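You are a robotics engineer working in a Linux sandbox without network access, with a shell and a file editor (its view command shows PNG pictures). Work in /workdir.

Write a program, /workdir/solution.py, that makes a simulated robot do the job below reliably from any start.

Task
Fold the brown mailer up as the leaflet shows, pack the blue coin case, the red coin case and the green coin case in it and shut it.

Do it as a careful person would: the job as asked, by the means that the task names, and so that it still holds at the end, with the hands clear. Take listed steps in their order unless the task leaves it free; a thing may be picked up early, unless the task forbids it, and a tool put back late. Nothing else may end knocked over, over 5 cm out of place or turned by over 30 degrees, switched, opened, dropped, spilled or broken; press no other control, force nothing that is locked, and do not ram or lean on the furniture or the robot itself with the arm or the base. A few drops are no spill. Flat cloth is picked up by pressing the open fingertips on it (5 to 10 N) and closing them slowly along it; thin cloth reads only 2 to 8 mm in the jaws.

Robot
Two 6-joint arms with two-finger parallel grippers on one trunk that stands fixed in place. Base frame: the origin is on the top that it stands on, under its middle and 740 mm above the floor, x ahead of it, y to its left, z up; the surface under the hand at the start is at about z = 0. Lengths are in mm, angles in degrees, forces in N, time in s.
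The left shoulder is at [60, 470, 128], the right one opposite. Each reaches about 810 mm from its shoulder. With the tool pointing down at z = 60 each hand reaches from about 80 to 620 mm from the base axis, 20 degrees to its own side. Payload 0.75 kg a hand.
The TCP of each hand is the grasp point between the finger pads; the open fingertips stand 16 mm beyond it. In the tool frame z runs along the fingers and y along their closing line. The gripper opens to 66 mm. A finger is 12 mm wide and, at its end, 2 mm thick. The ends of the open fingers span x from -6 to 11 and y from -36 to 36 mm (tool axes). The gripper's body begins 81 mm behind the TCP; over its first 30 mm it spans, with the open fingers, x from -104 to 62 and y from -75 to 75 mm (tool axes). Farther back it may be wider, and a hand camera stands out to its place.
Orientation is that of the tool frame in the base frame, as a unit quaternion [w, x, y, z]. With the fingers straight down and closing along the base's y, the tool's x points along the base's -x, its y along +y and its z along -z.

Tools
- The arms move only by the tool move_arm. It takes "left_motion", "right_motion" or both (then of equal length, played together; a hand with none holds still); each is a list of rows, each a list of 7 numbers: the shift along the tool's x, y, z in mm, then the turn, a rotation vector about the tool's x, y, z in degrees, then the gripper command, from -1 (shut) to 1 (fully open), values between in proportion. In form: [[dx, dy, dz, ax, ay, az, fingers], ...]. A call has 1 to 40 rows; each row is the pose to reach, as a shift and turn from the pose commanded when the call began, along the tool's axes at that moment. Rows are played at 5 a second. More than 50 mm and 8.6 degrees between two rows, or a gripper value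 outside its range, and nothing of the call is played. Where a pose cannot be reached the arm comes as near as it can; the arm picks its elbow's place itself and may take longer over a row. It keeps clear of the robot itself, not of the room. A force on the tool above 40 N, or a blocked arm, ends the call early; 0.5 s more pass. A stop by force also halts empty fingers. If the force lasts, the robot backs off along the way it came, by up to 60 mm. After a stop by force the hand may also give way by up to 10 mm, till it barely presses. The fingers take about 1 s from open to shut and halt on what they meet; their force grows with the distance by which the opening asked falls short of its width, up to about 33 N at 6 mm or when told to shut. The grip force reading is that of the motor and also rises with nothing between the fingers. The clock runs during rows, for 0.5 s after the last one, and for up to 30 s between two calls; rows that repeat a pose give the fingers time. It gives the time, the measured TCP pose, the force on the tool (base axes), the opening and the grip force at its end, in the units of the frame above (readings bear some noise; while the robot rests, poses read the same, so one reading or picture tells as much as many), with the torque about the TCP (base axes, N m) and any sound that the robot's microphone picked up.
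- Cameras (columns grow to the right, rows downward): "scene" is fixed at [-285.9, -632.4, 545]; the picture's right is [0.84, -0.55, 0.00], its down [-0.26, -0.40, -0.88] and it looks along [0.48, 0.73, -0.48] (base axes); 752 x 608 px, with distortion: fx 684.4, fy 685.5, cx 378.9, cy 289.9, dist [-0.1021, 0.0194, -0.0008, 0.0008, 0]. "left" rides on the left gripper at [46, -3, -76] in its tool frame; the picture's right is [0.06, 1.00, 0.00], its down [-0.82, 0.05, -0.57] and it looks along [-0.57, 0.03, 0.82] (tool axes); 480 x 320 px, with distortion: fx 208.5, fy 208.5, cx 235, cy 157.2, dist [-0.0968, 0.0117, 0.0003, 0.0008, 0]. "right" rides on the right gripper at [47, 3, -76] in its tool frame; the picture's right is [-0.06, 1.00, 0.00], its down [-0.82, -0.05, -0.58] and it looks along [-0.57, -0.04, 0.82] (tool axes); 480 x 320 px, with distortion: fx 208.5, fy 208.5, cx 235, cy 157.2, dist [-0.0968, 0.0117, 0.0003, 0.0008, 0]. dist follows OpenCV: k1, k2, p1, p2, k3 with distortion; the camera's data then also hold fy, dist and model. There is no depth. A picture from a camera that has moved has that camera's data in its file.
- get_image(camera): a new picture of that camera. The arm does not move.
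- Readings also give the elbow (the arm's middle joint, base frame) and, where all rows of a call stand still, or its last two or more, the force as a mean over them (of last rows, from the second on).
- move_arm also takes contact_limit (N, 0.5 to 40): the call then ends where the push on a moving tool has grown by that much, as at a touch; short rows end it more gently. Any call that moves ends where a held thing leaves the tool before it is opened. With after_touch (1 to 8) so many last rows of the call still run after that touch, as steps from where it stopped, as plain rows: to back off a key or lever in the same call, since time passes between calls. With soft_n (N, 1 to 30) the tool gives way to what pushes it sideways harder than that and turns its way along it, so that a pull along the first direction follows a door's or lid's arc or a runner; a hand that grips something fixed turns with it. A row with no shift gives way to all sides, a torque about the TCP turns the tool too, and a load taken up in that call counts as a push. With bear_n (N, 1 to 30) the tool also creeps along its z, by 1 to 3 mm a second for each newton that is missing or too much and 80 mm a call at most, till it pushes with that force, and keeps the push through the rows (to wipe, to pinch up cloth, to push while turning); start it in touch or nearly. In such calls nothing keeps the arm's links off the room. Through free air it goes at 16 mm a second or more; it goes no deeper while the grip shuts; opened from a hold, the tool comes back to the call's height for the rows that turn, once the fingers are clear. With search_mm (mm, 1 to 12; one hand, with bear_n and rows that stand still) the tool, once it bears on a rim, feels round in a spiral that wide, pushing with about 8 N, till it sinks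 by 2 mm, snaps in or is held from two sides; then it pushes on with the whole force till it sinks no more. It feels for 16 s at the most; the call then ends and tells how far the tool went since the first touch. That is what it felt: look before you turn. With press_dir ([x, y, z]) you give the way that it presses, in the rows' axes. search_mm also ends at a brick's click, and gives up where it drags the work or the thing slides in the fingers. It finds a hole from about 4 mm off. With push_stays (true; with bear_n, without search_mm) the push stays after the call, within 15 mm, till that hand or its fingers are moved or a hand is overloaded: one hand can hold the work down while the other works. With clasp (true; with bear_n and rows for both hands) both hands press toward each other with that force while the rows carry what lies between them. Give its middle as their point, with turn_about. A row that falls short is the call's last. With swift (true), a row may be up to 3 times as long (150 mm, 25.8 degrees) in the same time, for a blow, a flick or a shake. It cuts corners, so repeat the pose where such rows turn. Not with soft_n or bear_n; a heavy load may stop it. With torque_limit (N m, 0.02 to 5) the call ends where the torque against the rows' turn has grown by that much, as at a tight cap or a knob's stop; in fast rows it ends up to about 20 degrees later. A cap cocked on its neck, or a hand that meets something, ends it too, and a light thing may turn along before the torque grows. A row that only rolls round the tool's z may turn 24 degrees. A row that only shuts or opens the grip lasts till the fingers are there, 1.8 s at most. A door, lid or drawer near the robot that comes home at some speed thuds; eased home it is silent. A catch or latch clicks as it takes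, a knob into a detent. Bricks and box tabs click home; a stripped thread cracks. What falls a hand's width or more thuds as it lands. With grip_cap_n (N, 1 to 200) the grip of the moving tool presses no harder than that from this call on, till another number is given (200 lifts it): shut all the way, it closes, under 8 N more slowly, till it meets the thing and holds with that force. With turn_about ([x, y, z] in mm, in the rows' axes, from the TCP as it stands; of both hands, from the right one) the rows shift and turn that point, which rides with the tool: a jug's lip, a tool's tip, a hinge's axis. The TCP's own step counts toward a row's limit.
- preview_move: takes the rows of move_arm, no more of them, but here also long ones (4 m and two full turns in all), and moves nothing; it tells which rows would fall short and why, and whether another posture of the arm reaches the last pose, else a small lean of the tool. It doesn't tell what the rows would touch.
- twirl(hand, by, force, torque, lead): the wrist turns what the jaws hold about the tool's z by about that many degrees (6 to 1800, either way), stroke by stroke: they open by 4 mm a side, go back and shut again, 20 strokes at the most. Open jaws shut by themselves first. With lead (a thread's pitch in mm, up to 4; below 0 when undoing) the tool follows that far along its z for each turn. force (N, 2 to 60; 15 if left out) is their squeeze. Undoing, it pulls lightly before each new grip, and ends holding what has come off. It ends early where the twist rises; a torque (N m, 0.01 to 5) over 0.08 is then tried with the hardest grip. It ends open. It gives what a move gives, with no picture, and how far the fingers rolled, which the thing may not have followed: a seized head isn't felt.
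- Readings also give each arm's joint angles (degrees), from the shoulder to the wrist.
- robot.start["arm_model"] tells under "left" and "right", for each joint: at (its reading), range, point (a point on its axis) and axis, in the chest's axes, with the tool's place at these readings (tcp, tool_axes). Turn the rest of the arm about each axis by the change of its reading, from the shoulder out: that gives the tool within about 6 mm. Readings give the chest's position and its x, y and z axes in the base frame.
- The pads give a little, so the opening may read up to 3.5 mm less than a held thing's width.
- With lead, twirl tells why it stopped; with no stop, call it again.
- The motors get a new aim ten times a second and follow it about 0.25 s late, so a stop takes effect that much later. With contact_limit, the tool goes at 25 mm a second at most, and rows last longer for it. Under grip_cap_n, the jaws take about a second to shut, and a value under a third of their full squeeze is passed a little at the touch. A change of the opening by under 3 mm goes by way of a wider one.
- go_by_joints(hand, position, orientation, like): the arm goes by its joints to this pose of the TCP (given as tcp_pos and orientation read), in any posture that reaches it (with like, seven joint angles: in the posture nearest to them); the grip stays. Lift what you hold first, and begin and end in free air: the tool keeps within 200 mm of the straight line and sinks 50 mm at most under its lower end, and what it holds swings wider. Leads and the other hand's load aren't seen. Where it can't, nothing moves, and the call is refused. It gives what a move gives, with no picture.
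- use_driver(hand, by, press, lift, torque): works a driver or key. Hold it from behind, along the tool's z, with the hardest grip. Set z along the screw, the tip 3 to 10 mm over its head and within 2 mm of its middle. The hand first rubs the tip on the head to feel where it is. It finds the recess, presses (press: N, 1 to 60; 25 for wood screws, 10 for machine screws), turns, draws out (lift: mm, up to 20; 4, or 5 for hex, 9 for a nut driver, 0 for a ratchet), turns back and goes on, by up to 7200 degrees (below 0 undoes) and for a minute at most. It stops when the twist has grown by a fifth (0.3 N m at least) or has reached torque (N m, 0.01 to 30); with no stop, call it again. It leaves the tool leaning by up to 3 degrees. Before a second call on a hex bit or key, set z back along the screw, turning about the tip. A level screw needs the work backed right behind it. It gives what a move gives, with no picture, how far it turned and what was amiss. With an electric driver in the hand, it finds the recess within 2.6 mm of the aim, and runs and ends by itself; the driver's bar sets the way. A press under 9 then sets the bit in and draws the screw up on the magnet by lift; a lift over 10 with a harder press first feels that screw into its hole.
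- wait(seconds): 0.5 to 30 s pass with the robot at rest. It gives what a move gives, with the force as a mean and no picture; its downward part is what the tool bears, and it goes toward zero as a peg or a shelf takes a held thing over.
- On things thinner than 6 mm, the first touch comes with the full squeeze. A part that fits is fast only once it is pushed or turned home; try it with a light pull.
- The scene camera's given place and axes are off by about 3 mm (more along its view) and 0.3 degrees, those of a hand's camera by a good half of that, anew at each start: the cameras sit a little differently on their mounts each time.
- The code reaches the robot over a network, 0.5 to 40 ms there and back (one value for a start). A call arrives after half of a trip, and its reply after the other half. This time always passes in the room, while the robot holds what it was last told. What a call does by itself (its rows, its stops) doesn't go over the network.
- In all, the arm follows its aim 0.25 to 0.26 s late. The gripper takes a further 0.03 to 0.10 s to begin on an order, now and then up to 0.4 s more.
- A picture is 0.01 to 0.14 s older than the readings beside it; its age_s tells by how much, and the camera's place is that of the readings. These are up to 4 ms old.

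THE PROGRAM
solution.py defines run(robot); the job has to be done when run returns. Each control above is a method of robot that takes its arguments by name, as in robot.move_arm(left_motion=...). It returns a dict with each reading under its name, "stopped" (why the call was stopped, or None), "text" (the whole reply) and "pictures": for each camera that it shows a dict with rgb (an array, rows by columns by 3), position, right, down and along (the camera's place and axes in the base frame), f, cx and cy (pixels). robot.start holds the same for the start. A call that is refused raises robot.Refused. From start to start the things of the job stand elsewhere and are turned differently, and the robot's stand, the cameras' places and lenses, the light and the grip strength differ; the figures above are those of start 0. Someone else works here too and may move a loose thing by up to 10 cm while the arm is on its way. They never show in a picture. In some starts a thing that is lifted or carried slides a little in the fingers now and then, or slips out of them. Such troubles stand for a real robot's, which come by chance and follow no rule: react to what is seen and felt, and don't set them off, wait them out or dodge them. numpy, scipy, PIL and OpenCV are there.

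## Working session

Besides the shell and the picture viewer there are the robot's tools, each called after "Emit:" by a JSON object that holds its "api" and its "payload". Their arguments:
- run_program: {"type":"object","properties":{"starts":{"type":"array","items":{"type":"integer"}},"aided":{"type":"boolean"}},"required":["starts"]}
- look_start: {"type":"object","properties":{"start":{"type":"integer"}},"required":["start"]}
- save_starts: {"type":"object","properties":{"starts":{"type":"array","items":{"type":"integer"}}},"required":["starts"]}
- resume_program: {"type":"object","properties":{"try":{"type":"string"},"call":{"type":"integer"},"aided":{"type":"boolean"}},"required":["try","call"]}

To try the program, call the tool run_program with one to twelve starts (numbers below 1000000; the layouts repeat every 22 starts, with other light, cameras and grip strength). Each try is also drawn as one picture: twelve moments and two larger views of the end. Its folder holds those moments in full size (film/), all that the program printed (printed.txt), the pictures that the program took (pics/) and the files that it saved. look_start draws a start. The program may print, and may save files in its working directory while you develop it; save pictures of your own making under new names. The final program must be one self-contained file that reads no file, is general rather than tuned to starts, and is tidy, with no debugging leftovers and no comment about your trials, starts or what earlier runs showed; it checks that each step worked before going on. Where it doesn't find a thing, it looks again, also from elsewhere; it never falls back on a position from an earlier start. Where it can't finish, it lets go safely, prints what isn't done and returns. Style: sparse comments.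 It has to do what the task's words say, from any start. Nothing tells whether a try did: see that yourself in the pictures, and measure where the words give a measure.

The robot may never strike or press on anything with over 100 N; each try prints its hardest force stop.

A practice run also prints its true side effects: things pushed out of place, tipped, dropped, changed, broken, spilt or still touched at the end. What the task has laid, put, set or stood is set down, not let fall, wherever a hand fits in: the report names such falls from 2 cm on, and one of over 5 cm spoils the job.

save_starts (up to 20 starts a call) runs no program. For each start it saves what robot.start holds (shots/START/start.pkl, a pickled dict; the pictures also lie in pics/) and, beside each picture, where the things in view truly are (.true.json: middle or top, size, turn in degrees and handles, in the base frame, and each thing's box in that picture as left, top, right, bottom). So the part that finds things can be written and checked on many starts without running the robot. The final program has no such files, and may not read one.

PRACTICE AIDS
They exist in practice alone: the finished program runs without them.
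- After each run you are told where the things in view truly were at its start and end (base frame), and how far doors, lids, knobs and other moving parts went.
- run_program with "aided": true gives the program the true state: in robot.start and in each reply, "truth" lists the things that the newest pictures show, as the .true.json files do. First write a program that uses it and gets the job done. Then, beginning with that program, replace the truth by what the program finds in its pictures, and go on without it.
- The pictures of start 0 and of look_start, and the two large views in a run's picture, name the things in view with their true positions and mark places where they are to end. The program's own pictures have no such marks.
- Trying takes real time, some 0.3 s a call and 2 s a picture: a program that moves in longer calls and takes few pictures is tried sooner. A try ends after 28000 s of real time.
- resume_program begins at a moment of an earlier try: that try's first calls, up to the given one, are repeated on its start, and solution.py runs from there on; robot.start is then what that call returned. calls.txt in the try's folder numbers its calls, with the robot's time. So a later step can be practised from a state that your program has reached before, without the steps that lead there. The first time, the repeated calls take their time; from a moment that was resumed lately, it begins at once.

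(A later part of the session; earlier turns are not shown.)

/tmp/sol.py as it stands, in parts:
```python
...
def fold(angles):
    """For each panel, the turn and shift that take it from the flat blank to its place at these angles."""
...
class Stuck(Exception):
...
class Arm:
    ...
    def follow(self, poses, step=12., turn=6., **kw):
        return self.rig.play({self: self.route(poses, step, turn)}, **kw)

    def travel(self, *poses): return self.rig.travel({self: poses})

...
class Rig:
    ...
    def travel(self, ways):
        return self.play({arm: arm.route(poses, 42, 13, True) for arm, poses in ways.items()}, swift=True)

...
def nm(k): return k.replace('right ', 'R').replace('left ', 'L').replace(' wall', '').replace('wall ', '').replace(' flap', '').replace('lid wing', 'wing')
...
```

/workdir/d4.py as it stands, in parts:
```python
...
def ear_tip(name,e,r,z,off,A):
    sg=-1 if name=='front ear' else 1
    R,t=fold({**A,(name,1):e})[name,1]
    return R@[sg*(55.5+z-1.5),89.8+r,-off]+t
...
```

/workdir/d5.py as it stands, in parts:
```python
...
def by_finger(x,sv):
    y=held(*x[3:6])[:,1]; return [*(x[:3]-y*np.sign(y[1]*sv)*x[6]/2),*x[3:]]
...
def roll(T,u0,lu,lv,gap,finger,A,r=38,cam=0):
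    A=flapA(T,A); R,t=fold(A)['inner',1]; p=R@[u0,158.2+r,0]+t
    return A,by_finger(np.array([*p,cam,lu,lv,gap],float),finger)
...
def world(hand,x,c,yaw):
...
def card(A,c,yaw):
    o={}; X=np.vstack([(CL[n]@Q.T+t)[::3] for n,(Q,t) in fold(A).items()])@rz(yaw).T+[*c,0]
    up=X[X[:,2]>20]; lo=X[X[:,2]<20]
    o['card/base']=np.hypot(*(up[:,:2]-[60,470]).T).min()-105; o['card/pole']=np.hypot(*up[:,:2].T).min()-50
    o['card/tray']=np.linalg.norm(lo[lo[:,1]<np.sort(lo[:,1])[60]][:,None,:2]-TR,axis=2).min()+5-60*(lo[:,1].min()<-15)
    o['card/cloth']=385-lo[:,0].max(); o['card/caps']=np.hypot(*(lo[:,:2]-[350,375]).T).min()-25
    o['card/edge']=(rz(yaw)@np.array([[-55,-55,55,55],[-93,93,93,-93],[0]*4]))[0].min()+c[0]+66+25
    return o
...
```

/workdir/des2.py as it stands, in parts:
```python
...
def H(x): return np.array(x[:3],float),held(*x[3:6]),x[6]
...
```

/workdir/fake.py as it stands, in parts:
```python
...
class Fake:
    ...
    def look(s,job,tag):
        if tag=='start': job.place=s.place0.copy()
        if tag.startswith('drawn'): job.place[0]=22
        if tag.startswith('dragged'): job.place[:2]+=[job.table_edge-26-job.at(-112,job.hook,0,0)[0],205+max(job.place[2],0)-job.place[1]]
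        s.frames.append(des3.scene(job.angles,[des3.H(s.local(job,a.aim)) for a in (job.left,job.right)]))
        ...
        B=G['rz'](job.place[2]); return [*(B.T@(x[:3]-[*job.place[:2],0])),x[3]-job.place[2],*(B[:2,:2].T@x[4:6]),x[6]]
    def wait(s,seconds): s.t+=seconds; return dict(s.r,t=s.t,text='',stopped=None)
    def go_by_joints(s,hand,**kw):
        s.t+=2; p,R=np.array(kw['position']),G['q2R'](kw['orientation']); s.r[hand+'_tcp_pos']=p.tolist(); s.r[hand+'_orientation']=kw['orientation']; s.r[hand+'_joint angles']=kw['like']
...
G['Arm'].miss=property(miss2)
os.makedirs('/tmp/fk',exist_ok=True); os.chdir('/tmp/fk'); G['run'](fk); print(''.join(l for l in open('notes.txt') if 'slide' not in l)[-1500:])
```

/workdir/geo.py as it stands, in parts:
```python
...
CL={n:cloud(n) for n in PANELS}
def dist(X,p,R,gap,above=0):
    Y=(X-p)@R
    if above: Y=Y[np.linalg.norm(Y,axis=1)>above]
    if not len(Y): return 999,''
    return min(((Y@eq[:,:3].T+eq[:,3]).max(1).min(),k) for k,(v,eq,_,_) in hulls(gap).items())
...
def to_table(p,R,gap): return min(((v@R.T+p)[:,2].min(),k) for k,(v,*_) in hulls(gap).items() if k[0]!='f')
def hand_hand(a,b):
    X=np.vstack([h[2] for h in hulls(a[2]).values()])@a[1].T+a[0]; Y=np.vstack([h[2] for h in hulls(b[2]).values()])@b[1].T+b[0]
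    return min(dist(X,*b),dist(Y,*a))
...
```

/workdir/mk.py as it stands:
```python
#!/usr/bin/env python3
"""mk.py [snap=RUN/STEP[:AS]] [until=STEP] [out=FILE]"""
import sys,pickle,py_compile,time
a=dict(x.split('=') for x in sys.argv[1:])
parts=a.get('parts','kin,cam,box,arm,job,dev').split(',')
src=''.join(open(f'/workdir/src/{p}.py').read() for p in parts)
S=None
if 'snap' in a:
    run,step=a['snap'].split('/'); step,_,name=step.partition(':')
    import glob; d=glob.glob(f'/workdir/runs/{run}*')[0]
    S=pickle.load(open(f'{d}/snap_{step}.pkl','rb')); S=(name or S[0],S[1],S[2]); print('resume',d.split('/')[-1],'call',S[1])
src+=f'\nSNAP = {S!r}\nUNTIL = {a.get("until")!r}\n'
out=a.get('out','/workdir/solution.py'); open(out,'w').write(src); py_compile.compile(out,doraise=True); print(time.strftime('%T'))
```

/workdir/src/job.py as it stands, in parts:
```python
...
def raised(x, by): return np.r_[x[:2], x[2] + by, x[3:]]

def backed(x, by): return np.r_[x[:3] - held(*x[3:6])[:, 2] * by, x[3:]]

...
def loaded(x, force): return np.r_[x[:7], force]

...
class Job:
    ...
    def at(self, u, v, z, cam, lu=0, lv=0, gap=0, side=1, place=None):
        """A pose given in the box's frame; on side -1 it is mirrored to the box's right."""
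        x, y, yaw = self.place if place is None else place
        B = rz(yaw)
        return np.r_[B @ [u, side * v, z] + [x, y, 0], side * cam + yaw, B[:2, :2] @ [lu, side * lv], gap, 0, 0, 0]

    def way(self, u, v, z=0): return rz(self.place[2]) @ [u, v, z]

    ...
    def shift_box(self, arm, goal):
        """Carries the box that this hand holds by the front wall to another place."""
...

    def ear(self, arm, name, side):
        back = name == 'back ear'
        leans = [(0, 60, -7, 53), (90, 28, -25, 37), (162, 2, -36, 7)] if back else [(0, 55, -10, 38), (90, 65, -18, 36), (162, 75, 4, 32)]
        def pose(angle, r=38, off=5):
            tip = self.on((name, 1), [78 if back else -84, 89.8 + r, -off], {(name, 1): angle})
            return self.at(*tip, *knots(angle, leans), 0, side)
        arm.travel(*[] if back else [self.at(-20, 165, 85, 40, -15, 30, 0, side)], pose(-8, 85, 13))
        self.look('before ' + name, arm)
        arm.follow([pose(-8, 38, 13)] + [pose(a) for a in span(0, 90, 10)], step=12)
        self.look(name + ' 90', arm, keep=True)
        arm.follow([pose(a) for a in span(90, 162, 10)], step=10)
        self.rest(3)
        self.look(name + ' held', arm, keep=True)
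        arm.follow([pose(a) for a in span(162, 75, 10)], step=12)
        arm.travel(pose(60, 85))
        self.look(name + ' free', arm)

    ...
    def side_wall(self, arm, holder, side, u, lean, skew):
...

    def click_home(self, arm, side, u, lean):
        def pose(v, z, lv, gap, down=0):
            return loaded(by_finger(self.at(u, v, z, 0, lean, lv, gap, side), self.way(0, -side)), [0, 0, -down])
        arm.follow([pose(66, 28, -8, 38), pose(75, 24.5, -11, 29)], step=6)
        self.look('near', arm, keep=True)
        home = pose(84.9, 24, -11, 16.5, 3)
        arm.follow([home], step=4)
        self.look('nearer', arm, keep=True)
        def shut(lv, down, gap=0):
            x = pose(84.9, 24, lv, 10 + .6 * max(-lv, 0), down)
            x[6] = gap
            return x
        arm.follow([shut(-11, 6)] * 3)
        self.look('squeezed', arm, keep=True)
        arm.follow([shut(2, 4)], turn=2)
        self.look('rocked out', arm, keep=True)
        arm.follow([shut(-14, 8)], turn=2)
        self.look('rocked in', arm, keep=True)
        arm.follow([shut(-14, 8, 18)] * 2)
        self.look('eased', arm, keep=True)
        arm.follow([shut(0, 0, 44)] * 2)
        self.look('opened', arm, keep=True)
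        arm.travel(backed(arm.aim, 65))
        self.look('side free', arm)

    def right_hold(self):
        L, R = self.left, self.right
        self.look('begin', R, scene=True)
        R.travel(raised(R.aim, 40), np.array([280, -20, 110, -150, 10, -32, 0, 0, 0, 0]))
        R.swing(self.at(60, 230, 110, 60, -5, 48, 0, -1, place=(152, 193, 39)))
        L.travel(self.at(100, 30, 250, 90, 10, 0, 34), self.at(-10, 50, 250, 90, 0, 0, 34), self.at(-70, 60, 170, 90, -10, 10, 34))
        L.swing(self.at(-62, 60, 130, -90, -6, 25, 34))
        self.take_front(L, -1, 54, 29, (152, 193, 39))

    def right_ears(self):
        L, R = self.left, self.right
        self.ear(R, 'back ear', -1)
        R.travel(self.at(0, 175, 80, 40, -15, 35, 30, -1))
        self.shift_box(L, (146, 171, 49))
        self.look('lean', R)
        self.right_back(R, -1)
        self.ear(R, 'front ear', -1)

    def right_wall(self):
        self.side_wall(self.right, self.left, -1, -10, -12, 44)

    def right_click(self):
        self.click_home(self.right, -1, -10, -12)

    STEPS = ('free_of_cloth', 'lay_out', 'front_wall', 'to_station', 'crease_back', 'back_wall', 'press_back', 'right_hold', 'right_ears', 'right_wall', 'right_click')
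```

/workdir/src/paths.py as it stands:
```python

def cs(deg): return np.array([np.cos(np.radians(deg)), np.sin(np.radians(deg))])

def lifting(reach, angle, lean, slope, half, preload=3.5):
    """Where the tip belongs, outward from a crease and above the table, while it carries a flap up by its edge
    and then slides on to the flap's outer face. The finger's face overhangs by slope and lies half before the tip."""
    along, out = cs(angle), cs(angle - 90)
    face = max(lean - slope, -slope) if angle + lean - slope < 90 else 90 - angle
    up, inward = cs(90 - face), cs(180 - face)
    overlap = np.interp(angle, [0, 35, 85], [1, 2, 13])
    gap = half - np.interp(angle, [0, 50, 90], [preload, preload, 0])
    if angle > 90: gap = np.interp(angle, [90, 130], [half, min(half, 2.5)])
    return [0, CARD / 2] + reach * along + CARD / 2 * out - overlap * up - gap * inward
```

```bash
cd /workdir && cat des3.py d4.py d5.py d6.py d7.py d9.py
```

```text
from geo import *
exec(open('src/paths.py').read())
from des2 import H, sheet
def nm(n): return n if isinstance(n,str) else n[0]+'RL'[n[1]>0]
def seg(a,b,n=14): return a+(b-a)*np.linspace(0,1,n)[:,None]
def arm_world(hand,x,c,yaw):
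    p,R,g=H(x); B=rz(yaw); p=B@p+[*c,0]; R=B@R
    q=ik(hand,p-R@TIP,R)
    if q is None: return None
    pts=chain(hand,q)[0]
    return dict(p=p,R=R,g=g,q=q,links=np.vstack([seg(pts[1],pts[2]),seg(pts[2],pts[3])]),D=np.linalg.norm(pts[3]-SHOULDER[hand]),rad=np.linalg.norm((pts[3]-SHOULDER[hand])[:2]),
        pts=np.vstack([h[2] for h in hulls(g).values()])@R.T+p)
def clear(A,hands,c,yaw,touch={},F=None):
    F=F or fold(A); o={}; W={}
    for h,x in hands.items():
        w=W[h]=arm_world(h,x,c,yaw); k=h[0].upper()
        if w is None: o[k+':reach']=-50; continue
        o[k+':reach']=(604-w['D'])*1.0; o[k+':near']=(w['rad']-135)*.6
        o[k+':lim']=min((w['q']-LIMITS[:,0]).min(),(LIMITS[:,1]-w['q']).min())*2
        P=w['pts']; r=np.hypot(P[:,0],P[:,1])
        o[k+':pole']=min((r-np.where(P[:,2]<70,52,23)).min(),np.hypot(*w['links'][:,:2].T).min()-23-32)
        for hh,S in SHOULDER.items():
            r=np.hypot(*(P[:,:2]-S[:2]).T); o[k+':base'+hh[0]]=np.where(P[:,2]<200,r-np.where(P[:,2]<40,100,65),99).min()
        o[k+':table']=to_table(*H(x))[0]
        T=np.array([[415,y,z] for y in (363,394,425,456) for z in (20,50,70,84)]); o[k+':tubes']=dist(T,w['p'],w['R'],w['g'])[0]-14
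        T=np.array([[350,y,7] for y in (363,394,425)]); o[k+':caps']=dist(T,w['p'],w['R'],w['g'])[0]-18
        p,R,g=H(x)
        for n,(Q,t) in F.items():
            X=CL[n]@Q.T+t
            if X[:,2].max()<4: continue
            d,part=dist(X,p,R,g,above=touch.get((h,n),0))
            if (h,n) in touch and part.startswith('f'): d+=10
            if d<60: o[f'{k}:{nm(n)}/{part}']=d-1.5
    for n,(Q,t) in F.items():
        X=(CL[n]@Q.T+t)@rz(yaw).T+[*c,0]; X=X[X[:,2]>20]
        if len(X): o['card:'+nm(n)+'/base']=np.hypot(*(X[:,:2]-[60,470]).T).min()-105; o['card:'+nm(n)+'/pole']=np.hypot(*X[:,:2].T).min()-45
    if len(W)==2 and all(W.values()):
        d,k=hand_hand(H(hands['left']),H(hands['right'])); o['hands/'+k]=d
        a,b=W['left'],W['right']
        o['links']=min(dist(a['links'],b['p'],b['R'],b['g'])[0]-32,dist(b['links'],a['p'],a['R'],a['g'])[0]-32,np.linalg.norm(a['links'][:,None]-b['links'],axis=2).min()-64)
    return o
def show(tag,o,n=5,lim=40): print(tag,' '.join(f'{k}={v:.0f}' for k,v in sorted(o.items(),key=lambda t:t[1])[:n] if v<lim))
def optimise(make,x0,sig,c,yaw,it=150,cap=30,seed=0,lo=None,hi=None):
    rng=np.random.default_rng(seed); x0=np.array(x0,float); sig=np.array(sig,float)
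    def sc(x):
        v=np.array([min(v,cap) for A,hands,touch in make(x) for v in clear(A,hands,c,yaw,touch).values()])
        return -np.log(np.exp(-v[v<cap]/5).sum()+1e-9)*5-.3*(((x-x0)/(sig+1e-9))**2).mean()
    x=x0; b=sc(x)
    for i in range(it):
        y=x+sig*rng.normal(size=len(x))*(rng.random(len(x))<.45)*(1-.75*i/it)
        if lo is not None: y=np.clip(y,lo,hi)
        s=sc(y)
        if s>b: x,b=y,s
    print('best',x.round(),round(b,1))
    for A,hands,touch in make(x): show('  '+str({nm(k):round(v) for k,v in A.items()}),clear(A,hands,c,yaw,touch))
    return x
from des3 import *
import sys
def cs(d): return np.array([np.cos(np.radians(d)),np.sin(np.radians(d))])
def local(A,hands,touch={}):
    F=fold(A); o={}
    for h,x in hands.items():
        p,R,g=H(x); k=h[0].upper(); o[k+':table']=to_table(p,R,g)[0]
        for n,(Q,t) in F.items():
            X=CL[n]@Q.T+t
            if X[:,2].max()<4 or (h=='hold' and n=='front'): continue
            d,part=dist(X,p,R,g,above=touch.get(n,0) if h=='work' else 0)
            if h=='work' and n in touch and part.startswith('f'): d+=14
            if part.startswith('f'): d+=6
            if d<60: o[f'{k}:{nm(n)}/{part}']=d-1.5
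    if len(hands)==2:
        d,k=hand_hand(H(hands['work']),H(hands['hold'])); o['hands/'+k]=d
    return o
def opt(make,x0,sig,it=150,cap=30,lo=None,hi=None,seed=0):
    rng=np.random.default_rng(seed); x0=np.array(x0,float); sig=np.array(sig,float)
    def sc(x):
        v=np.array([min(v,cap) for fr in make(x) for v in local(*fr).values()])
        return -np.log(np.exp(-v[v<cap]/5).sum()+1e-9)*5-.6*(((x-x0)/(sig+1e-9))**2).mean()
    x=x0; b=sc(x)
    for i in range(it):
        y=x+sig*rng.normal(size=len(x))*(rng.random(len(x))<.45)*(1-.75*i/it)
        if lo is not None: y=np.clip(y,lo,hi)
        s=sc(y)
        if s>b: x,b=y,s
    print('best',x.round(),round(b,1))
    for fr in make(x): show('  '+str({nm(k):round(v) for k,v in fr[0].items() if k not in('front','back','lid')}),local(*fr))
    return x
BASE={'front':86,'back':82,'lid':6}
HOLD=[-57,-45,30,90,0,-25,0]
def ear_tip(name,e,r,z,off,A):
    sg=-1 if name=='front ear' else 1
    R,t=fold({**A,(name,1):e})[name,1]
    return R@[sg*(55.5+z-1.5),89.8+r,-off]+t
def ear(name,cam):
    def make(x):
        out=[]
        for e in (-8,45,90,130,162):
            A={**BASE,(name,1):e}
            if name=='back ear': A['front ear',1]=92
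            lu,lv=[np.interp(e,[0,90,162],x[i:i+3]) for i in (0,3)]
            out.append((A,{'work':[*ear_tip(name,e,38,30,5+8*(e<0),A),cam+np.interp(e,[0,162],x[6:8]),lu,lv,0],'hold':HOLD},{(name,1):30}))
        return out
    return make
if __name__=='__main__':
    for cam in (0,180,90,-90):
        print('cam',cam)
        if sys.argv[1]=='f': opt(ear('front ear',cam),[-10,-10,0,25,25,25,0,0],[8]*6+[12,12],100)
        else: opt(ear('back ear',cam),[10,-20,-33,40,35,25,0,0],[8]*6+[12,12],100)
from d4 import *
import json,glob
TR=[];CS=[]
for n in range(20):
    seen={}
    for f in glob.glob(f'shots/{n}/**/*.true.json',recursive=True):
        d=json.load(open(f)); d=d if isinstance(d,list) else d.get('things',d)
        for t in d: seen[t['name']]=t
    if 'red coin case' not in seen: continue
    r=seen['red coin case']; B=rz(r['yaw']+5)[:2,:2]
    TR+=[B@[a,b]+r['centre'][:2] for a in np.linspace(-75,75,9) for b in (-135,135)]+[B@[a,b]+r['centre'][:2] for a in (-75,75) for b in np.linspace(-135,135,15)]
TR=np.array(TR); TR=TR[TR[:,1]>-120]
def by_finger(x,sv):
    y=held(*x[3:6])[:,1]; return [*(x[:3]-y*np.sign(y[1]*sv)*x[6]/2),*x[3:]]
def flapA(T,A): 
    a=min(T,90); b=(T-a)/2
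    return {**A,('outer',1):a,('top',1):b,('inner',1):b}
def roll(T,u0,lu,lv,gap,finger,A,r=38,cam=0):
    A=flapA(T,A); R,t=fold(A)['inner',1]; p=R@[u0,158.2+r,0]+t
    return A,by_finger(np.array([*p,cam,lu,lv,gap],float),finger)
def frames(u0=-12,lu=-15,hold=HOLD,cam=0):
    out=[]; A=dict(BASE)
    for e in (-8,45,90,130,162):
        A={**BASE,('back ear',1):e}; l=[np.interp(e,[0,90,162],x) for x in ([11,-22,-38],[50,38,15],[-10,-10,-10])]
        out.append((A,[*ear_tip('back ear',e,38,30,5+8*(e<0),A),l[2],l[0],l[1],0],{('back ear',1):30}))
    for e in (-8,45,90,130,162):
        A={**BASE,('back ear',1):92,('front ear',1):e}; l=[np.interp(e,[0,90,162],x) for x in ([-10,-8,4],[30,30,30],[-10,-10,-5])]
        out.append((A,[*ear_tip('front ear',e,38,30,5+8*(e<0),A),l[2],l[0],l[1],0],{('front ear',1):30}))
    A={**BASE,('back ear',1):92,('front ear',1):92}; tc={('inner',1):60,('outer',1):60,('top',1):60}
    out.append((A,by_finger(np.array([u0,222,6,cam,lu,45,60.]),1),tc))
    for T,lv,gap,f in ((10,45,60,1),(45,36,50,1),(90,30,30,1),(130,30,28,1),(168,32,28,1),(168,0,0,-1),(180,0,52,-1),(225,0,40,-1),(270,0,10,-1)):
        out.append((*roll(T,u0,lu,lv,gap,f,A,cam=cam),tc))
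    return [(A,{'work':x,'hold':hold},t) for A,x,t in out]
def mir(x,s): return [x[0],s*x[1],x[2],s*x[3],x[4],s*x[5],x[6]]
def mirA(A,s): return {(k if isinstance(k,str) else (k[0],k[1]*s)):v for k,v in A.items()}
def world(hand,x,c,yaw):
    o={}; w=arm_world(hand,x,c,yaw); k=hand[0].upper()
    if w is None: return {k+':reach':-50},None
    o[k+':reach']=(604-w['D']); o[k+':near']=(w['rad']-135)*.6
    o[k+':lim']=min((w['q']-LIMITS[:,0]).min(),(LIMITS[:,1]-w['q']).min())*2
    P=w['pts']; r=np.hypot(P[:,0],P[:,1])
    o[k+':pole']=min((r-np.where(P[:,2]<70,52,23)).min(),np.hypot(*w['links'][:,:2].T).min()-23-32)
    for hh,S in SHOULDER.items():
        r=np.hypot(*(P[:,:2]-S[:2]).T); o[k+':base'+hh[0]]=np.where(P[:,2]<200,r-np.where(P[:,2]<40,100,65),99).min()
    T=np.array([[415,y,z] for y in (363,394,425,456) for z in (20,50,70,84)]); o[k+':tubes']=dist(T,w['p'],w['R'],w['g'])[0]-14
    o[k+':tray']=dist(np.c_[TR,np.full(len(TR),12)],w['p'],w['R'],w['g'])[0]+8 if w['p'][1]<120 else 99
    return o,w
def card(A,c,yaw):
    o={}; X=np.vstack([(CL[n]@Q.T+t)[::3] for n,(Q,t) in fold(A).items()])@rz(yaw).T+[*c,0]
    up=X[X[:,2]>20]; lo=X[X[:,2]<20]
    o['card/base']=np.hypot(*(up[:,:2]-[60,470]).T).min()-105; o['card/pole']=np.hypot(*up[:,:2].T).min()-50
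    o['card/tray']=np.linalg.norm(lo[lo[:,1]<np.sort(lo[:,1])[60]][:,None,:2]-TR,axis=2).min()+5-60*(lo[:,1].min()<-15)
    o['card/cloth']=385-lo[:,0].max(); o['card/caps']=np.hypot(*(lo[:,:2]-[350,375]).T).min()-25
    o['card/edge']=(rz(yaw)@np.array([[-55,-55,55,55],[-93,93,93,-93],[0]*4]))[0].min()+c[0]+66+25
    return o
def station(worker,s,fr,c,yaw):
    holder='left' if worker=='right' else 'right'; o={}
    def add(d,i):
        for k,v in d.items():
            if v<o.get(k,(99,))[0]: o[k]=(v,i)
    oh,wh=world(holder,mir(fr[0][1]['hold'],s),c,yaw); add(oh,-1)
    for i in (0,11,12,13): add(card({**mirA(fr[i][0],s)},c,yaw),i)
    add(card({**BASE,('outer',1):7,('outer',-1):7},c,yaw),-2) if s==FIRST else 0
    if wh is None or min(v for v,_ in o.values())<0: return o
    for i,(A,h,_) in enumerate(fr):
        ow,w=world(worker,mir(h['work'],s),c,yaw); add(ow,i)
        if w is None: return o
        add({'links':min(dist(w['links'],wh['p'],wh['R'],wh['g'])[0]-32,dist(wh['links'],w['p'],w['R'],w['g'])[0]-32,np.linalg.norm(w['links'][:,None]-wh['links'],axis=2).min()-64)},i)
        o[f'q{i}']=(99,w['q'])
    return o
FIRST=-1
if __name__=='__main__':
    fr=frames()
    if sys.argv[1]=='loc':
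        for f in fr: show(str({nm(k):round(v) for k,v in f[0].items() if k not in('front','back','lid')})[-60:],local(*f))
    else:
        worker,s=sys.argv[1],int(sys.argv[2]); res=[]
        for x in range(40,261,30):
            for y in range(90,271,30):
                for yaw in range(*map(int,sys.argv[3:6])):
                    o=station(worker,s,fr,(x,y),yaw); v=np.array([min(t[0],45) for t in o.values()]); res.append((-8*np.log(np.exp(-v[v<45]/8).sum()+1e-3),x,y,yaw,o))
        for sc,x,y,yaw,o in sorted(res,key=lambda t:-t[0])[:8]: print(round(sc),x,y,yaw,' '.join(f'{k}={v[0]:.0f}@{v[1]}' for k,v in sorted(o.items(),key=lambda t:t[1][0])[:5] if v[0]<60))
from d5 import *
UP={('back ear',1):92,('front ear',1):92}
DONE={('back ear',-1):90,('front ear',-1):90,('outer',-1):90,('top',-1):90,('inner',-1):90}
def ph_ear(name,A0):
    def make(x):
        out=[]
        for e in (-8,45,90,130,162):
            A={**A0,(name,1):e}; l=[np.interp(e,[0,90,162],x[i:i+3]) for i in (0,3)]
            out.append((A,[*ear_tip(name,e,38,30,5+8*(e<0),A),np.interp(e,[0,162],x[6:8]),l[0],l[1],0],{(name,1):30}))
        return out
    return make
def ph_roll(A0):
    def make(x):
        u0,lu0,lu1,cam0=x; A={**A0,**UP}; tc={('inner',1):60,('outer',1):60,('top',1):60,('front ear',1):50,('back ear',1):50}
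        out=[(A,by_finger(np.array([u0,222,6,cam0,lu0,45,60.]),1),tc)]
        for T,lv,gap,f in ((45,36,50,1),(90,30,30,1),(168,32,28,1),(168,8,0,-1),(180,0,52,-1),(225,0,40,-1),(270,0,10,-1)):
            out.append((*roll(T,u0,np.interp(T,[0,168],[lu0,lu1]),lv,gap,f,A,cam=CAM+np.interp(T,[0,90],[cam0-CAM,0])),tc))
        return out
    return make
def full(worker,s,fr,hold,c,yaw):
    holder='left' if worker=='right' else 'right'; o={}
    def add(d,i):
        for k,v in d.items():
            if k.startswith('H:front ear'): continue
            if v<o.get(k,(99,))[0]: o[k]=(v,i)
    oh,wh=world(holder,mir(hold,s),c,yaw); add(oh,-1); Q=[]
    for i,(A,x,t) in enumerate(fr):
        if i<3: add(card(mirA(A,s),c,yaw),i)
        add(local(A,{'work':x,'hold':hold},t),i)
        ow,w=world(worker,mir(x,s),c,yaw); add({k+('%d'%i if v==-50 else ''):v for k,v in ow.items()},i)
        if w: Q.append(w['q'])
        if w and wh: add({'links':min(dist(w['links'],wh['p'],wh['R'],wh['g'])[0]-32,dist(wh['links'],w['p'],w['R'],w['g'])[0]-32,np.linalg.norm(w['links'][:,None]-wh['links'],axis=2).min()-64)},i)
    if Q:
        Q=np.unwrap(np.array(Q),axis=0,period=360); m=min(175-np.abs(Q[:,5]+k).max() for k in (0,)); m=max(175-np.abs(Q[:,5]+k).max() for k in (-360,0,360))
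        add({'roll':m*1.5,'pitch':Q[:,4].min()*1.2},0)
    return o
def go(worker,s,make,st,x0,sig,hold=(45,25),it=300,seed=0):
    rng=np.random.default_rng(seed); x0=np.r_[st,hold,x0].astype(float); sig=np.r_[25,20,12,6,5,sig]; pen=np.r_[0,0,0,1,1,np.ones(len(sig)-5)]
    def ev(x): return full(worker,s,make(x[5:]),[-57,-x[3],30,90,0,-x[4],0],x[:2],x[2])
    def sc(x):
        v=np.array([t[0] for t in ev(x).values()]); return -np.log(np.exp(-np.maximum(v[v<40],-60)/6).sum()+1e-3)*6-.25*(pen*((x-x0)/sig)**2).sum()
    x=x0; b=sc(x)
    for i in range(it):
        y=x+sig*rng.normal(size=len(x))*(rng.random(len(x))<.35)*(1.2-i/it); y[3]=min(y[3],62)
        q=sc(y)
        if q>b: x,b=y,q
    print(worker,s,'score',round(b,1),'station',x[:3].round(),'hold',x[3:5].round(),x[5:].round(),'\n     ',' '.join(f'{k}={v[0]:.0f}@{v[1]}' for k,v in sorted(ev(x).items(),key=lambda t:t[1][0])[:8] if v[0]<40),flush=True)
    return x
CAM=0
if __name__=='__main__':
    if sys.argv[1]=='R':
        A0=BASE
        for st in ((135,218,38),(90,215,15),(160,170,60)):
            go('right',-1,ph_roll(A0),st,[0,-10,-25,0],[8,8,8,12])
        go('right',-1,ph_ear('back ear',A0),(135,218,38),[11,-22,-38,50,38,15,-10,-10],[8]*6+[15,15])
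        go('right',-1,ph_ear('front ear',{**A0,('back ear',1):92}),(135,218,38),[-10,-8,0,35,35,35,-10,-10],[8]*6+[15,15])
    else:
        A0={**BASE,**DONE}
        for st in ((200,135,-30),(120,130,25),(100,180,60)):
            go('left',1,ph_roll(A0),st,[-10,-10,-15,0],[8,8,8,12])
        for st in ((200,135,-30),(120,130,25)):
            go('left',1,ph_ear('back ear',A0),st,[11,-22,-38,50,38,15,-10,-10],[8]*6+[15,15])
from d6 import *
def go3(worker,s,phases,st,hold,it=500,seed=0):
    rng=np.random.default_rng(seed); G0=np.r_[st,hold].astype(float); gs=np.array([20,16,9,5,4]); X0=[np.array(p[1],float) for p in phases]
    def ev(g,i,x): return full(worker,s,phases[i][0](x),[-57,-g[3],30,90,0,-g[4],0],g[:2],g[2])
    def cost(g,i,x):
        v=np.array([t[0] for t in ev(g,i,x).values()]); return np.exp(-np.maximum(v[v<40],-60)/6).sum()+.008*(((x-X0[i])/phases[i][2])**2).sum()
    g=G0; X=list(X0); C=[cost(g,i,x) for i,x in enumerate(X)]
    for k in range(it):
        f=1.2-k/it; i=k%(len(X)+1)
        if i==len(X):
            h=g+gs*rng.normal(size=5)*(rng.random(5)<.5)*f; h[3]=min(h[3],60); D=[cost(h,j,x) for j,x in enumerate(X)]
            if sum(D)<sum(C): g,C=h,D
        else:
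            y=X[i]+np.array(phases[i][2])*rng.normal(size=len(X[i]))*(rng.random(len(X[i]))<.35)*f; d=cost(g,i,y)
            if d<C[i]: X[i],C[i]=y,d
    print(worker,'station',g.round(),np.round(C,2))
    for i,x in enumerate(X): print('  ',x.round(),' '.join(f'{k}={v[0]:.0f}@{v[1]}' for k,v in sorted(ev(g,i,x).items(),key=lambda t:t[1][0])[:8] if v[0]<30),flush=True)
def P(A0,rl): return [(ph_ear('back ear',A0),[8,-22,-35,52,42,18,-10,-3],[8]*6+[15,15]),(ph_ear('front ear',{**A0,('back ear',1):92}),[-10,-9,6,36,33,35,-8,-10],[8]*6+[15,15]),(ph_roll(A0),rl,[8,8,8,12])]
if __name__=='__main__':
    if sys.argv[1]=='R':
        for st in ((150,170,48),(110,200,40)): go3('right',-1,P(BASE,[-4,-20,-22,5]),st,(47,27))
    else:
        for st in ((80,150,60),(205,135,-25)): go3('left',1,P({**BASE,**DONE},[-12,-8,-7,2]),st,(42,18))
from d7 import *
def ph_roll2(A0):
    def make(x):
        u0,lu0,lu1,cam0,cam1,lu2=x; A={**A0,**UP}; tc={('inner',1):60,('outer',1):60,('top',1):60,('front ear',1):50,('back ear',1):50}
        out=[(A,by_finger(np.array([u0,228,8,cam0,lu0,45,60.]),1),tc)]
        for T,lv,gap,f,cam in ((45,36,50,1,(cam0+cam1)/2),(90,30,30,1,cam1),(168,32,28,1,cam1),(168,0,0,-1,0),(180,0,60,-1,0),(225,0,42,-1,0),(270,0,10,-1,0)):
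            out.append((*roll(T,u0,np.interp(T,[0,168,200,260],[lu0,lu1,lu1,lu2]),lv,gap,f,A,cam=cam),tc))
        return out
    return make
def ph_right(A0):
    def make(x):
        out=[]
        for b,up,g in ((72,45,36),(72,0,36),(89,0,4),(89,50,30)):
            A={**A0,**UP,'back':b,'lid':3,('back ear',1):88}; R,t=fold(A)['back ear',1]; p=R@[81.5,122.8,1.5]+t; l=x[0]-b
            p=p-held(0,l,x[1])[:,2]*up
            out.append((A,[*p,0,l,x[1],g],{('back ear',1):70}))
        return out
    return make
B={'front':86,'back':86,'lid':3}
if sys.argv[1]=='R':
    for st in ((160,150,55),(150,180,42)): go3('right',-1,[(ph_right(B),[60,0],[6,2]),(ph_roll2(B),[-8,-4,-20,40,15,-16],[8,8,8,12,8,6])],st,(54,29),it=400)
else:
    B={**B,**DONE}
    for st in ((78,178,60),(130,155,50)): go3('left',1,[(ph_roll2(B),[-8,-4,-10,0,0,-10],[8,8,8,12,8,6])],st,(42,17),it=300)
    go3('left',1,[(ph_ear('back ear',B),[-7,-25,-36,53,37,7,60,2],[8]*6+[15,15]),(ph_ear('front ear',{**B,('back ear',1):92}),[-10,-18,4,38,36,32,55,75],[8]*6+[15,15])],(78,178,60),(42,17),it=300)
```

```bash
cd /workdir && cat geo.py | head -80; cat des2.py | head -40; cat > opt.py <<'E'
"""General station optimiser: make(x) gives frames (angles, {hand: pose in box frame}, {(hand,panel): above})."""
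from d5 import *
def evaluate(frames,c,yaw,skip=()):
    o={}; Q={'left':[],'right':[]}
    def add(d,i):
        for k,v in d.items():
            if any(k.startswith(s) for s in skip): continue
            if v<o.get(k,(99,))[0]: o[k]=(v,i)
    last=None
    for i,(A,hands,touch) in enumerate(frames):
        F=fold(A)
        if i in (0,len(frames)-1): add(card(A,c,yaw),i)
        W={}
        for h,x in hands.items():
            ow,w=world(h,x,c,yaw); add({k+('%d'%i if v==-50 else ''):v for k,v in ow.items()},i); W[h]=w
            if w: Q[h].append(w['q'])
            p,R,g=H(x); k=h[0].upper(); d={k+':table':to_table(p,R,g)[0]}
            for n,(M,t) in F.items():
                if touch.get((h,n))==-1: continue
                X=CL[n]@M.T+t
                if X[:,2].max()<4: continue
                e,part=dist(X,p,R,g,above=touch.get((h,n),0))
                if part.startswith('f'): e+=6+14*((h,n) in touch)
                if e<60: d[f'{k}:{nm(n)}/{part}']=e-1.5
            add(d,i)
        if len(hands)==2:
            e,k=hand_hand(H(hands['left']),H(hands['right'])); add({'hands/'+k:e},i)
            a,b=W['left'],W['right']
            if a and b: add({'links':min(dist(a['links'],b['p'],b['R'],b['g'])[0]-32,dist(b['links'],a['p'],a['R'],a['g'])[0]-32,np.linalg.norm(a['links'][:,None]-b['links'],axis=2).min()-64)},i)
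    for h,q in Q.items():
        if q:
            q=np.unwrap(np.array(q),axis=0,period=360); k=h[0].upper()
            add({k+':roll':1.5*max(175-np.abs(q[:,5]+j).max() for j in (-360,0,360)),k+':pitch':q[:,4].min()*1.2},0)
    return o
def search(make,st,x0,sig,it=300,seed=0,ss=(20,16,9),skip=(),pen=.25,tag=''):
    rng=np.random.default_rng(seed); x0=np.r_[st,x0].astype(float); sig=np.r_[ss,sig].astype(float); w=np.r_[0,0,0,np.ones(len(sig)-3)]
    ev=lambda x: evaluate(make(x[3:]),x[:2],x[2],skip)
    def sc(x):
        v=np.array([t[0] for t in ev(x).values()]); return -np.log(np.exp(-np.maximum(v[v<40],-60)/6).sum()+1e-3)*6-pen*(w*((x-x0)/(sig+1e-9))**2).sum()
    x=x0; b=sc(x)
    for i in range(it):
        y=x+sig*rng.normal(size=len(x))*(rng.random(len(x))<.35)*(1.2-i/it); q=sc(y)
        if q>b: x,b=y,q
    print(tag,'score',round(b,1),'station',x[:3].round(),x[3:].round(),'\n     ',' '.join(f'{k}={v[0]:.0f}@{v[1]}' for k,v in sorted(ev(x).items(),key=lambda t:t[1][0])[:9] if v[0]<35),flush=True)
    return x
def side_done(s): return {('back ear',s):90,('front ear',s):90,('outer',s):90,('top',s):80,('inner',s):100}
def wall_grip(hand,s): return {(hand,(n,s)):-1 for n in ('outer','top','inner','back ear','front ear')}
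E
cat > d10.py <<'E'
from opt import *
B={'front':87,'back':85,'lid':9,**side_done(-1)}
def left_ears(hc):
    def make(x):
        hold=[x[0],-89.9,28,hc,x[1],0,10]; out=[]
        for name,A0,y in (('back ear',B,x[2:10]),('front ear',{**B,('back ear',1):84},x[10:18])):
            for e in (-8,45,90,130,162):
                A={**A0,(name,1):e}; l=[np.interp(e,[0,90,162],y[i:i+3]) for i in (0,3)]
                out.append((A,{'left':[*ear_tip(name,e,38,26,5+8*(e<0),A),np.interp(e,[0,162],y[6:8]),l[0],l[1],0],'right':hold},{('left',(name,1)):30,**wall_grip('right',-1)}))
        return out
    return make
def left_roll(hc):
    def make(x):
        hold=[x[0],-89.9,28,hc,x[1],0,10]; u0,lu0,lu1,cam0,cam1,lu2=x[2:]; A={**B,('back ear',1):88,('front ear',1):92}
        tc={('left',k):v for k,v in {('inner',1):60,('outer',1):60,('top',1):60,('front ear',1):50,('back ear',1):50}.items()}|wall_grip('right',-1)
        out=[(A,by_finger(np.array([u0,228,8,cam0,lu0,45,60.]),1))]
        for T,lv,gap,f,cam in ((45,36,50,1,(cam0+cam1)/2),(90,30,30,1,cam1),(168,32,28,1,cam1),(168,0,0,-1,0),(180,0,60,-1,0),(225,0,42,-1,0),(270,-14,17,-1,0)):
            out.append(roll(T,u0,np.interp(T,[0,168,200,260],[lu0,lu1,lu1,lu2]),lv,gap,f,A,cam=cam))
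        return [(A,{'left':w,'right':hold},tc) for A,w in out]
    return make
if __name__=='__main__':
    sts=((95,175,60),(140,150,35),(205,135,-20))
    for st in sts:
        if sys.argv[1]=='e': search(left_ears(0),st,[-10,-12,-7,-25,-36,53,37,7,0,0,-10,-18,4,38,36,32,0,0],[6,5]+([8]*6+[15,15])*2,it=350,tag='ears')
        else: search(left_roll(0),st,[-10,-12,-10,-4,-15,0,0,-10],[6,5,8,8,8,12,8,6],it=350,tag='roll')
E
(time python3 d10.py e) > /tmp/e.txt 2>&1 & (time python3 d10.py r) > /tmp/r.txt 2>&1; wait; cat /tmp/e.txt /tmp/r.txt
```

```text
import numpy as np, cv2
from scipy.spatial import ConvexHull
for f in ('kin','box'): exec(open(f'/workdir/src/{f}.py').read())
np.set_printoptions(precision=1,suppress=True,linewidth=200)
TIP=np.array([2.5,0,16])
def bx(x,y,z): return np.array([[a,b,c] for a in x for b in y for c in z],float)
def pieces(gap):
    P={}
    for s in (1,-1):
        sec=lambda z,x0,x1,t: [[x,s*(gap/2+y),z] for x in (x0,x1) for y in (0,t)]
        P[f'f{s}']=np.array(sec(16,-2,8,1.7)+sec(-38,-23,18,23),float)
        P[f'g{s}']=np.array(sec(-38,-23,18,23)+sec(-55,-29,28,26)+sec(-80,-29,28,26),float)
    P['rail']=bx((-38,30),(-75,75),(-80,-108)); P['cam']=bx((30,62),(-22,22),(-74,-100))
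    P['big']=bx((-58,-110),(-62,62),(-92,-145)); P['motor']=bx((-58,35),(-33,33),(-108,-230))
    return {k:v-TIP for k,v in P.items()}
_c={}
def hulls(gap):
    g=int(round(gap/2)*2)
    if g not in _c:
        o={}
        for k,v in pieces(g).items():
            h=ConvexHull(v); eq=np.unique(h.equations.round(4),axis=0)
            pts=[v[a]+(v[b]-v[a])*t for s in h.simplices for a,b in((s[0],s[1]),(s[1],s[2]),(s[0],s[2])) for t in np.linspace(0,1,int(np.linalg.norm(v[a]-v[b])/9)+2)]
            o[k]=(v,eq,np.unique(np.round(pts,1),axis=0),h.simplices)
        _c[g]=o
    return _c[g]
def cloud(name):
    P=np.array(PANELS[name][3],float); out=[]
    for a,b in zip(P,np.roll(P,-1,0)): out+=[a+(b-a)*t for t in np.linspace(0,1,int(np.linalg.norm(b-a)/3)+2)]
    for u in np.arange(P[:,0].min(),P[:,0].max(),8):
        for v in np.arange(P[:,1].min(),P[:,1].max(),8):
            if cv2.pointPolygonTest(P.astype(np.float32),(u,v),False)>0: out.append([u,v])
    return np.c_[np.array(out),np.full(len(out),1.5)]
CL={n:cloud(n) for n in PANELS}
def dist(X,p,R,gap,above=0):
    Y=(X-p)@R
    if above: Y=Y[np.linalg.norm(Y,axis=1)>above]
    if not len(Y): return 999,''
    return min(((Y@eq[:,:3].T+eq[:,3]).max(1).min(),k) for k,(v,eq,_,_) in hulls(gap).items())
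def to_panels(p,R,gap,angles,skip=(),F=None):
    F=F or fold(angles); o={}
    for n,(A,t) in F.items():
        if n in skip: continue
        X=CL[n]@A.T+t
        if X[:,2].max()<4: continue
        d,k=dist(X,p,R,gap); o[n]=(d-1.5,k)
    return o
def to_table(p,R,gap): return min(((v@R.T+p)[:,2].min(),k) for k,(v,*_) in hulls(gap).items() if k[0]!='f')
def hand_hand(a,b):
    X=np.vstack([h[2] for h in hulls(a[2]).values()])@a[1].T+a[0]; Y=np.vstack([h[2] for h in hulls(b[2]).values()])@b[1].T+b[0]
    return min(dist(X,*b),dist(Y,*a))
def draw(items,eye,ctr,size=(520,400),sc=1.1):
    z=np.array(eye,float); z/=np.linalg.norm(z); x=np.cross([0,0,1] if abs(z[2])<.99 else [1,0,0],z); x/=np.linalg.norm(x); y=np.cross(z,x)
    W,H=size; im=np.full((H,W,3),245,np.uint8); zb=np.full((H,W),-1e9,np.float32); gx,gy=np.meshgrid(np.arange(W),np.arange(H))
    for P,col in items:
        Q=(P-ctr)@np.c_[x,y,z]; S=np.c_[W/2+Q[:,0]*sc,H/2-Q[:,1]*sc,Q[:,2]]
        n=np.cross(S-S.mean(0),np.roll(S,-1,0)-S.mean(0)).sum(0); m=np.zeros((H,W),np.uint8); pts=S[:,:2].round().astype(np.int32); cv2.fillPoly(m,[pts],1)
        if len(P)>3: cv2.polylines(m,[pts],True,2)
        if abs(n[2])<1e-6*np.linalg.norm(n)+1e-9: continue
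        yy,xx=np.nonzero(m); c=S.mean(0); d=np.clip(c[2]-(n[0]*(xx-c[0])+n[1]*(yy-c[1]))/n[2],S[:,2].min(),S[:,2].max())
        nn=np.cross(P-P.mean(0),np.roll(P,-1,0)-P.mean(0)).sum(0); sh=.55+.45*abs(nn@[.3,.5,.8])/np.linalg.norm(nn)
        ok=d>zb[yy,xx]; yy,xx=yy[ok],xx[ok]; zb[yy,xx]=d[ok]; im[yy,xx]=np.array(col)*sh*np.where(m[yy,xx]==2,.5,1)[:,None]
    return im
def scene(angles,hands,T=(np.eye(3),np.zeros(3))):
    it=[]
    for n,(A,t) in fold(angles).items():
        P=np.array(PANELS[n][3],float); it.append(((np.c_[P,np.full(len(P),1.5)]@A.T+t)@T[0].T+T[1],(110,170,220)))
    for (p,R,g),col in zip(hands,((200,120,90),(100,190,110))):
        for k,(v,eq,_,S) in hulls(g).items(): it+=[(v[s]@R.T+p,(60,60,230) if k=='cam' else col) for s in S]
    return it
from geo import *
exec(open('src/paths.py').read())
def H(x): return np.array(x[:3],float),held(*x[3:6]),x[6]
def q_of(hand,c,yaw,x):
    p,R,_=H(x); B=rz(yaw); p=B@p+[*c,0]; R=B@R
    q=ik(hand,p-R@TIP,R)
    if q is None: return 'UNREACH'
    w=p-R@(TIP+[0,0,199.7]); return f'q{q.round().astype(int)} D{np.linalg.norm(w-SHOULDER[hand]):.0f} w{w.round().astype(int)}'
def report(tag,A,hands,c=(68,215),yaw=5,skip=()):
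    s=f'{tag}: '
    if len(hands)==2: d,k=hand_hand(H(hands['left']),H(hands['right'])); s+=f'hands {d:.0f}{k} '
    for h,x in hands.items():
        o=to_panels(*H(x),A); near=sorted(o.items(),key=lambda t:t[1][0])[:3]
        s+=f'\n    {h} table {to_table(*H(x))[0]:.0f} '+' '.join(f"{n if isinstance(n,str) else n[0]+'RL'[n[1]>0]}:{d:.0f}{k}" for n,(d,k) in near if d<30)+' '+q_of(h,c,yaw,x)
    print(s); return scene(A,[H(x) for x in hands.values()])
def sheet(frames,eyes,ctr,out='v/a.png',sc=.9,size=(400,330)):
    cv2.imwrite(out,np.vstack([np.hstack([draw(f,e,np.array(ctr),size,sc) for f in frames]) for e in eyes]))
if __name__=='__main__':
    fr=[]
    hold=[20,-35,3,-180,0,-25,0]
    for th in (0,45,90,120,150):
        l=np.interp(th,[0,45,150],[10,25,25]); a,z=lifting(56.5,th,l,10,5.5)
        fr.append(report(f'front {th}',{'front':th},{'left':[-55.5-a,np.interp(th,[90,150],[-22,-18]),z,0,-l,np.interp(th,[40,120],[0,15]),0],'right':hold}))
    hold=[150,-45,3,-180,-8,-27,0]
    for th in (0,50,100):
        l=np.interp(th,[0,45,100],[10,25,25]); a,z=lifting(50,th,l,10,5.5)
        fr.append(report(f'tuck {th}',{'front':90,'tuck':th},{'left':[221.1+a,-30,z,180,l,np.interp(th,[0,100],[0,10]),0],'right':hold}))
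    hold=[-18,-135,3,-180,0,-30,0]
    for th in (0,40,80,115,148):
        A={'front':90,'tuck':95,'back':th}; R,t=fold(A)['tuck']; p=R@[256,-45,-4]+t
        fr.append(report(f'lid {th}',A,{'left':[*p,180,np.interp(th,[0,150],[30,-20]),10,0],'right':hold}))
    sheet([fr[i] for i in (0,4,7,10,12)],[(0,-1,.25),(0,0,1),(-1,0,.3)],(40,-30,80),size=(380,330),sc=.62)
ears score -1.6 station [ 97. 174.  59.] [ -9. -12.  -9. -25. -36.  53.  31.  13.   4.   5.  -8. -14.   9.  36.  39.  29.   5.  -5.] 
      L:front/f-1=10@9 L:wingL/cam=13@2 L:front earL/rail=13@4 L:lid/cam=13@4 hands/rail=14@4 L:back/f-1=15@4 L:wingL/rail=16@1 L:front/rail=16@4 L:table=17@0
ears score -2.8 station [117. 172.  62.] [-15. -13. -12. -29. -34.  54.  35.  14.  12.   8.  -5. -19.  12.  35.  36.  33.   4.  -2.] 
      L:lid/cam=10@4 L:wingL/cam=10@4 L:front/f-1=12@9 hands/rail=14@4 L:front earL/rail=14@4 L:back/f-1=16@4 L:front/f1=16@7 L:table=17@0 L:front/rail=18@4
ears score -5.4 station [208. 101. -28.] [-10. -14.  -3. -29. -39.  51.  35.  17.   7.  -5.  -8. -15.  10.  34.  35.  39.  -5.  -5.] 
      card/tray=6@0 L:front earL/big=10@4 L:front/f-1=10@9 L:pitch=10@0 L:front earL/rail=12@3 R:pole=13@0 L:front/rail=14@4 L:wingL/cam=14@9 L:wingL/rail=15@1

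real	1m5.374s
user	1m4.631s
sys	0m0.095s
roll score 1.9 station [121. 194.  55.] [-15. -14. -12.  -4. -16.  -1.   1. -10.] 
      hands/rail=5@7 L:front/f1=17@7 R:front/f-1=19@0 L:lid/cam=22@7 L:wingL/cam=22@7 L:tuck/cam=26@2 L:front/f-1=26@6 L:table=28@0 R:wingR/cam=28@0
roll score 2.1 station [169. 164.  49.] [-15. -13. -13.  -4. -16.   2.   1.  -9.] 
      hands/rail=5@7 L:front/f1=17@7 R:front/f-1=20@0 L:wingL/cam=21@7 L:lid/cam=21@7 L:front/f-1=26@6 L:tuck/cam=26@2 R:wingR/cam=27@0 R:lid/cam=27@0
roll score -4.4 station [202. 130. -29.] [-10.  -8. -12.  -1. -39.  -2. -15. -11.] 
      hands/rail=5@7 L:pitch=11@0 L:front/f1=15@6 L:tubes=15@0 R:lid/cam=16@0 R:wingR/cam=16@0 card/tray=17@0 L:near=17@3 R:tuck/cam=20@0

real	0m58.302s
user	0m57.424s
sys	0m0.100s
```

```bash
cd /workdir && python3 - <<'E'
s=open('src/job.py').read()
a=s.index("    def click_home(self")
b=s.index("    def right_hold(self):")
s=s[:a]+'''    def click_home(self, arm, side, u, lean):
        """Squeezes the double wall and rocks the hand, which lifts the tabs over the floor and sinks them in their slots."""
        def pose(v, z, lv, gap, down=0):
            return loaded(by_finger(self.at(u, v, z, 0, lean, lv, gap, side), self.way(0, -side)), [0, 0, -down])
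        def shut(lv, down):
            x = pose(84.9, 24, lv, 10 + .6 * max(-lv, 0), down)
            return np.r_[x[:6], 0, x[7:]]
        arm.follow([pose(66, 28, -6, 38), pose(75, 24.5, -9, 29), pose(84.9, 24, -9, 15.5, 3)], step=5)
        heard = arm.follow([shut(-9, 6)] * 3)
        self.look('squeezed', arm, keep=True)
        for _ in range(3):
            heard += arm.follow([shut(6, 4)], turn=3)
            self.look('rocked out', arm, keep=True)
            heard += arm.follow([shut(-11, 8)], turn=3)
            self.look('rocked in', arm, keep=True)
            if heard.count('click') > 1: break
        else:
            raise Stuck('the tabs did not click in')
        arm.follow([shut(0, 2)], turn=3)
        arm.follow([self.at(u, 89.9, 24, 0, lean, 0, 30, side)] * 2)
        arm.travel(self.at(u - 12, 89.9, 80, 0, lean, 0, 30, side))
        self.look('side free', arm)

    def seat(self, arm, side):
        pose = self.at(10, 89.9, 62, 0, -15, 0, 3, side)
        arm.travel(raised(pose, 12))
        arm.follow([pose, loaded(pose, [0, 0, -18])], step=4)
        self.look('seated', arm, keep=True)
        arm.follow([raised(pose, 15)])
        self.look('after seat', arm)

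    def take_side(self, arm, side, u=-15, lean=-22):
        """Pinches a finished side wall and holds the box down by it."""
        pose = self.at(u, 89.9, 28, 0, lean, 0, 36, side)
        arm.travel(backed(pose, 52))
        arm.follow([pose], step=14)
        arm.follow([self.at(u, 89.9, 28, 0, lean, 0, 0, side)] * 2)
        arm.follow([loaded(arm.aim, [0, 0, -10])])
        self.look('side pinched', arm, keep=True)

    def let_wall_go(self, arm):
        arm.follow([np.r_[arm.aim[:7], 0, 0, 0], np.r_[arm.aim[:6], 34, 0, 0, 0]])
        arm.travel(backed(arm.aim, 55))

'''+s[b:]
s=s.replace("""    def ear(self, arm, name, side):
        back = name == 'back ear'
        leans = [(0, 60, -7, 53), (90, 28, -25, 37), (162, 2, -36, 7)] if back else [(0, 55, -10, 38), (90, 65, -18, 36), (162, 75, 4, 32)]
""","""    def ear(self, arm, name, side, cams):
        back = name == 'back ear'
        leans = np.c_[(0, 90, 162), cams, [(-8, 53), (-25, 35), (-36, 9)] if back else [(-9, 38), (-16, 37), (6, 31)]]
""").replace("self.at(-20, 165, 85, 40, -15, 30, 0, side)","self.at(-20, 165, 85, .7 * cams[0], -15, 30, 0, side)")
s=s.replace("self.ear(R, 'back ear', -1)","self.ear(R, 'back ear', -1, (60, 28, 2))").replace("self.ear(R, 'front ear', -1)","self.ear(R, 'front ear', -1, (55, 65, 75))")
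s=s.replace("""    STEPS =""","""    def left_hold(self):
        L, R = self.left, self.right
        self.angles.update({('outer', -1): 90, ('top', -1): 80, ('inner', -1): 100, ('back ear', -1): 90, ('front ear', -1): 90})
        self.seat(R, -1)
        self.let_wall_go(L)
        L.travel(self.at(-40, 130, 110, -45, -15, 30, 34), self.at(-10, 190, 100, 0, -10, 35, 0))
        self.take_side(R, -1)
        self.shift_box(R, (108, 178, 59))

    def left_ears(self):
        self.left.travel(self.at(40, 205, 80, 4, -8, 48, 0))
        self.ear(self.left, 'back ear', 1, (4, 4, 5))
        self.ear(self.left, 'front ear', 1, (5, 0, -5))

    def left_wall(self):
        self.shift_box(self.right, (135, 185, 54))
        self.side_wall(self.left, self.right, 1, -12, -10, 0)
        self.click_home(self.left, 1, -12, -10)
        self.angles.update({('outer', 1): 90, ('top', 1): 80, ('inner', 1): 100, ('back ear', 1): 90, ('front ear', 1): 90})

    STEPS =""").replace("'right_click')","'right_click', 'left_hold', 'left_ears', 'left_wall')")
open('src/job.py','w').write(s)
s=open('fake.py').read()
s=s.replace("""        return dict(s.r,t=s.t,text='',stopped=None)
fk=""","""        return dict(s.r,t=s.t,text='heard: click'*any(f.function=='click_home' for f in inspect.stack()),stopped=None)
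fk=""").replace("if 'slide' not in l","if 'click' not in l[-8:]")
open('fake.py','w').write(s)
E
python3 fake.py snap=044/right_click lim=12 | tail -40
```

```text
  t=9 seat<left_hold swift n=4 R:innerR/f-1=10@3 R:topR/f-1=10@3 R:tuck/cam=10@3 R:outerR/f-1=11@3 R:lid/cam=12@3
  t=10 seat<left_hold  n=3 R:wingR/cam=10@1 R:lid/cam=10@1 R:tuck/cam=11@0
  t=11 seat<left_hold  n=2 R:tuck/cam=10@1 R:lid/cam=10@0
  t=13 let_wall_go<left_hold swift n=4 L:front/f-1=8@0 L:front earL/f-1=9@0
  t=17 take_side<left_hold swift n=5 R:topR/f-1=11@2 R:innerR/f-1=11@2 R:outerR/f1=12@3
  t=28 ear<left_ears  n=5 hands/rail=9@4 L:front earL/rail=10@3
  t=32 ear<left_ears  n=6 L:front earL/rail=10@0
  t=40 ear<left_ears  n=5 L:front earL/g-1=7@2
  t=44 ear<left_ears  n=5 L:front earL/g-1=5@0
  t=60 side_wall<left_wall  n=11 hands/rail=10@8
  t=64 click_home<left_wall  n=4 hands/rail=10@2
  t=68 click_home<left_wall  n=6 hands/rail=10@5
== right_click 189 0.0
== left_hold 196 8.700000000000001
== left_ears 207 22.600000000000005
== left_wall 220 47.10000000000001
== end 237 72.80000000000001
```

```bash
cd /workdir && ./mk.py snap=044/right_click
```

```text
resume 044_start7 call 189
01:53:02
```

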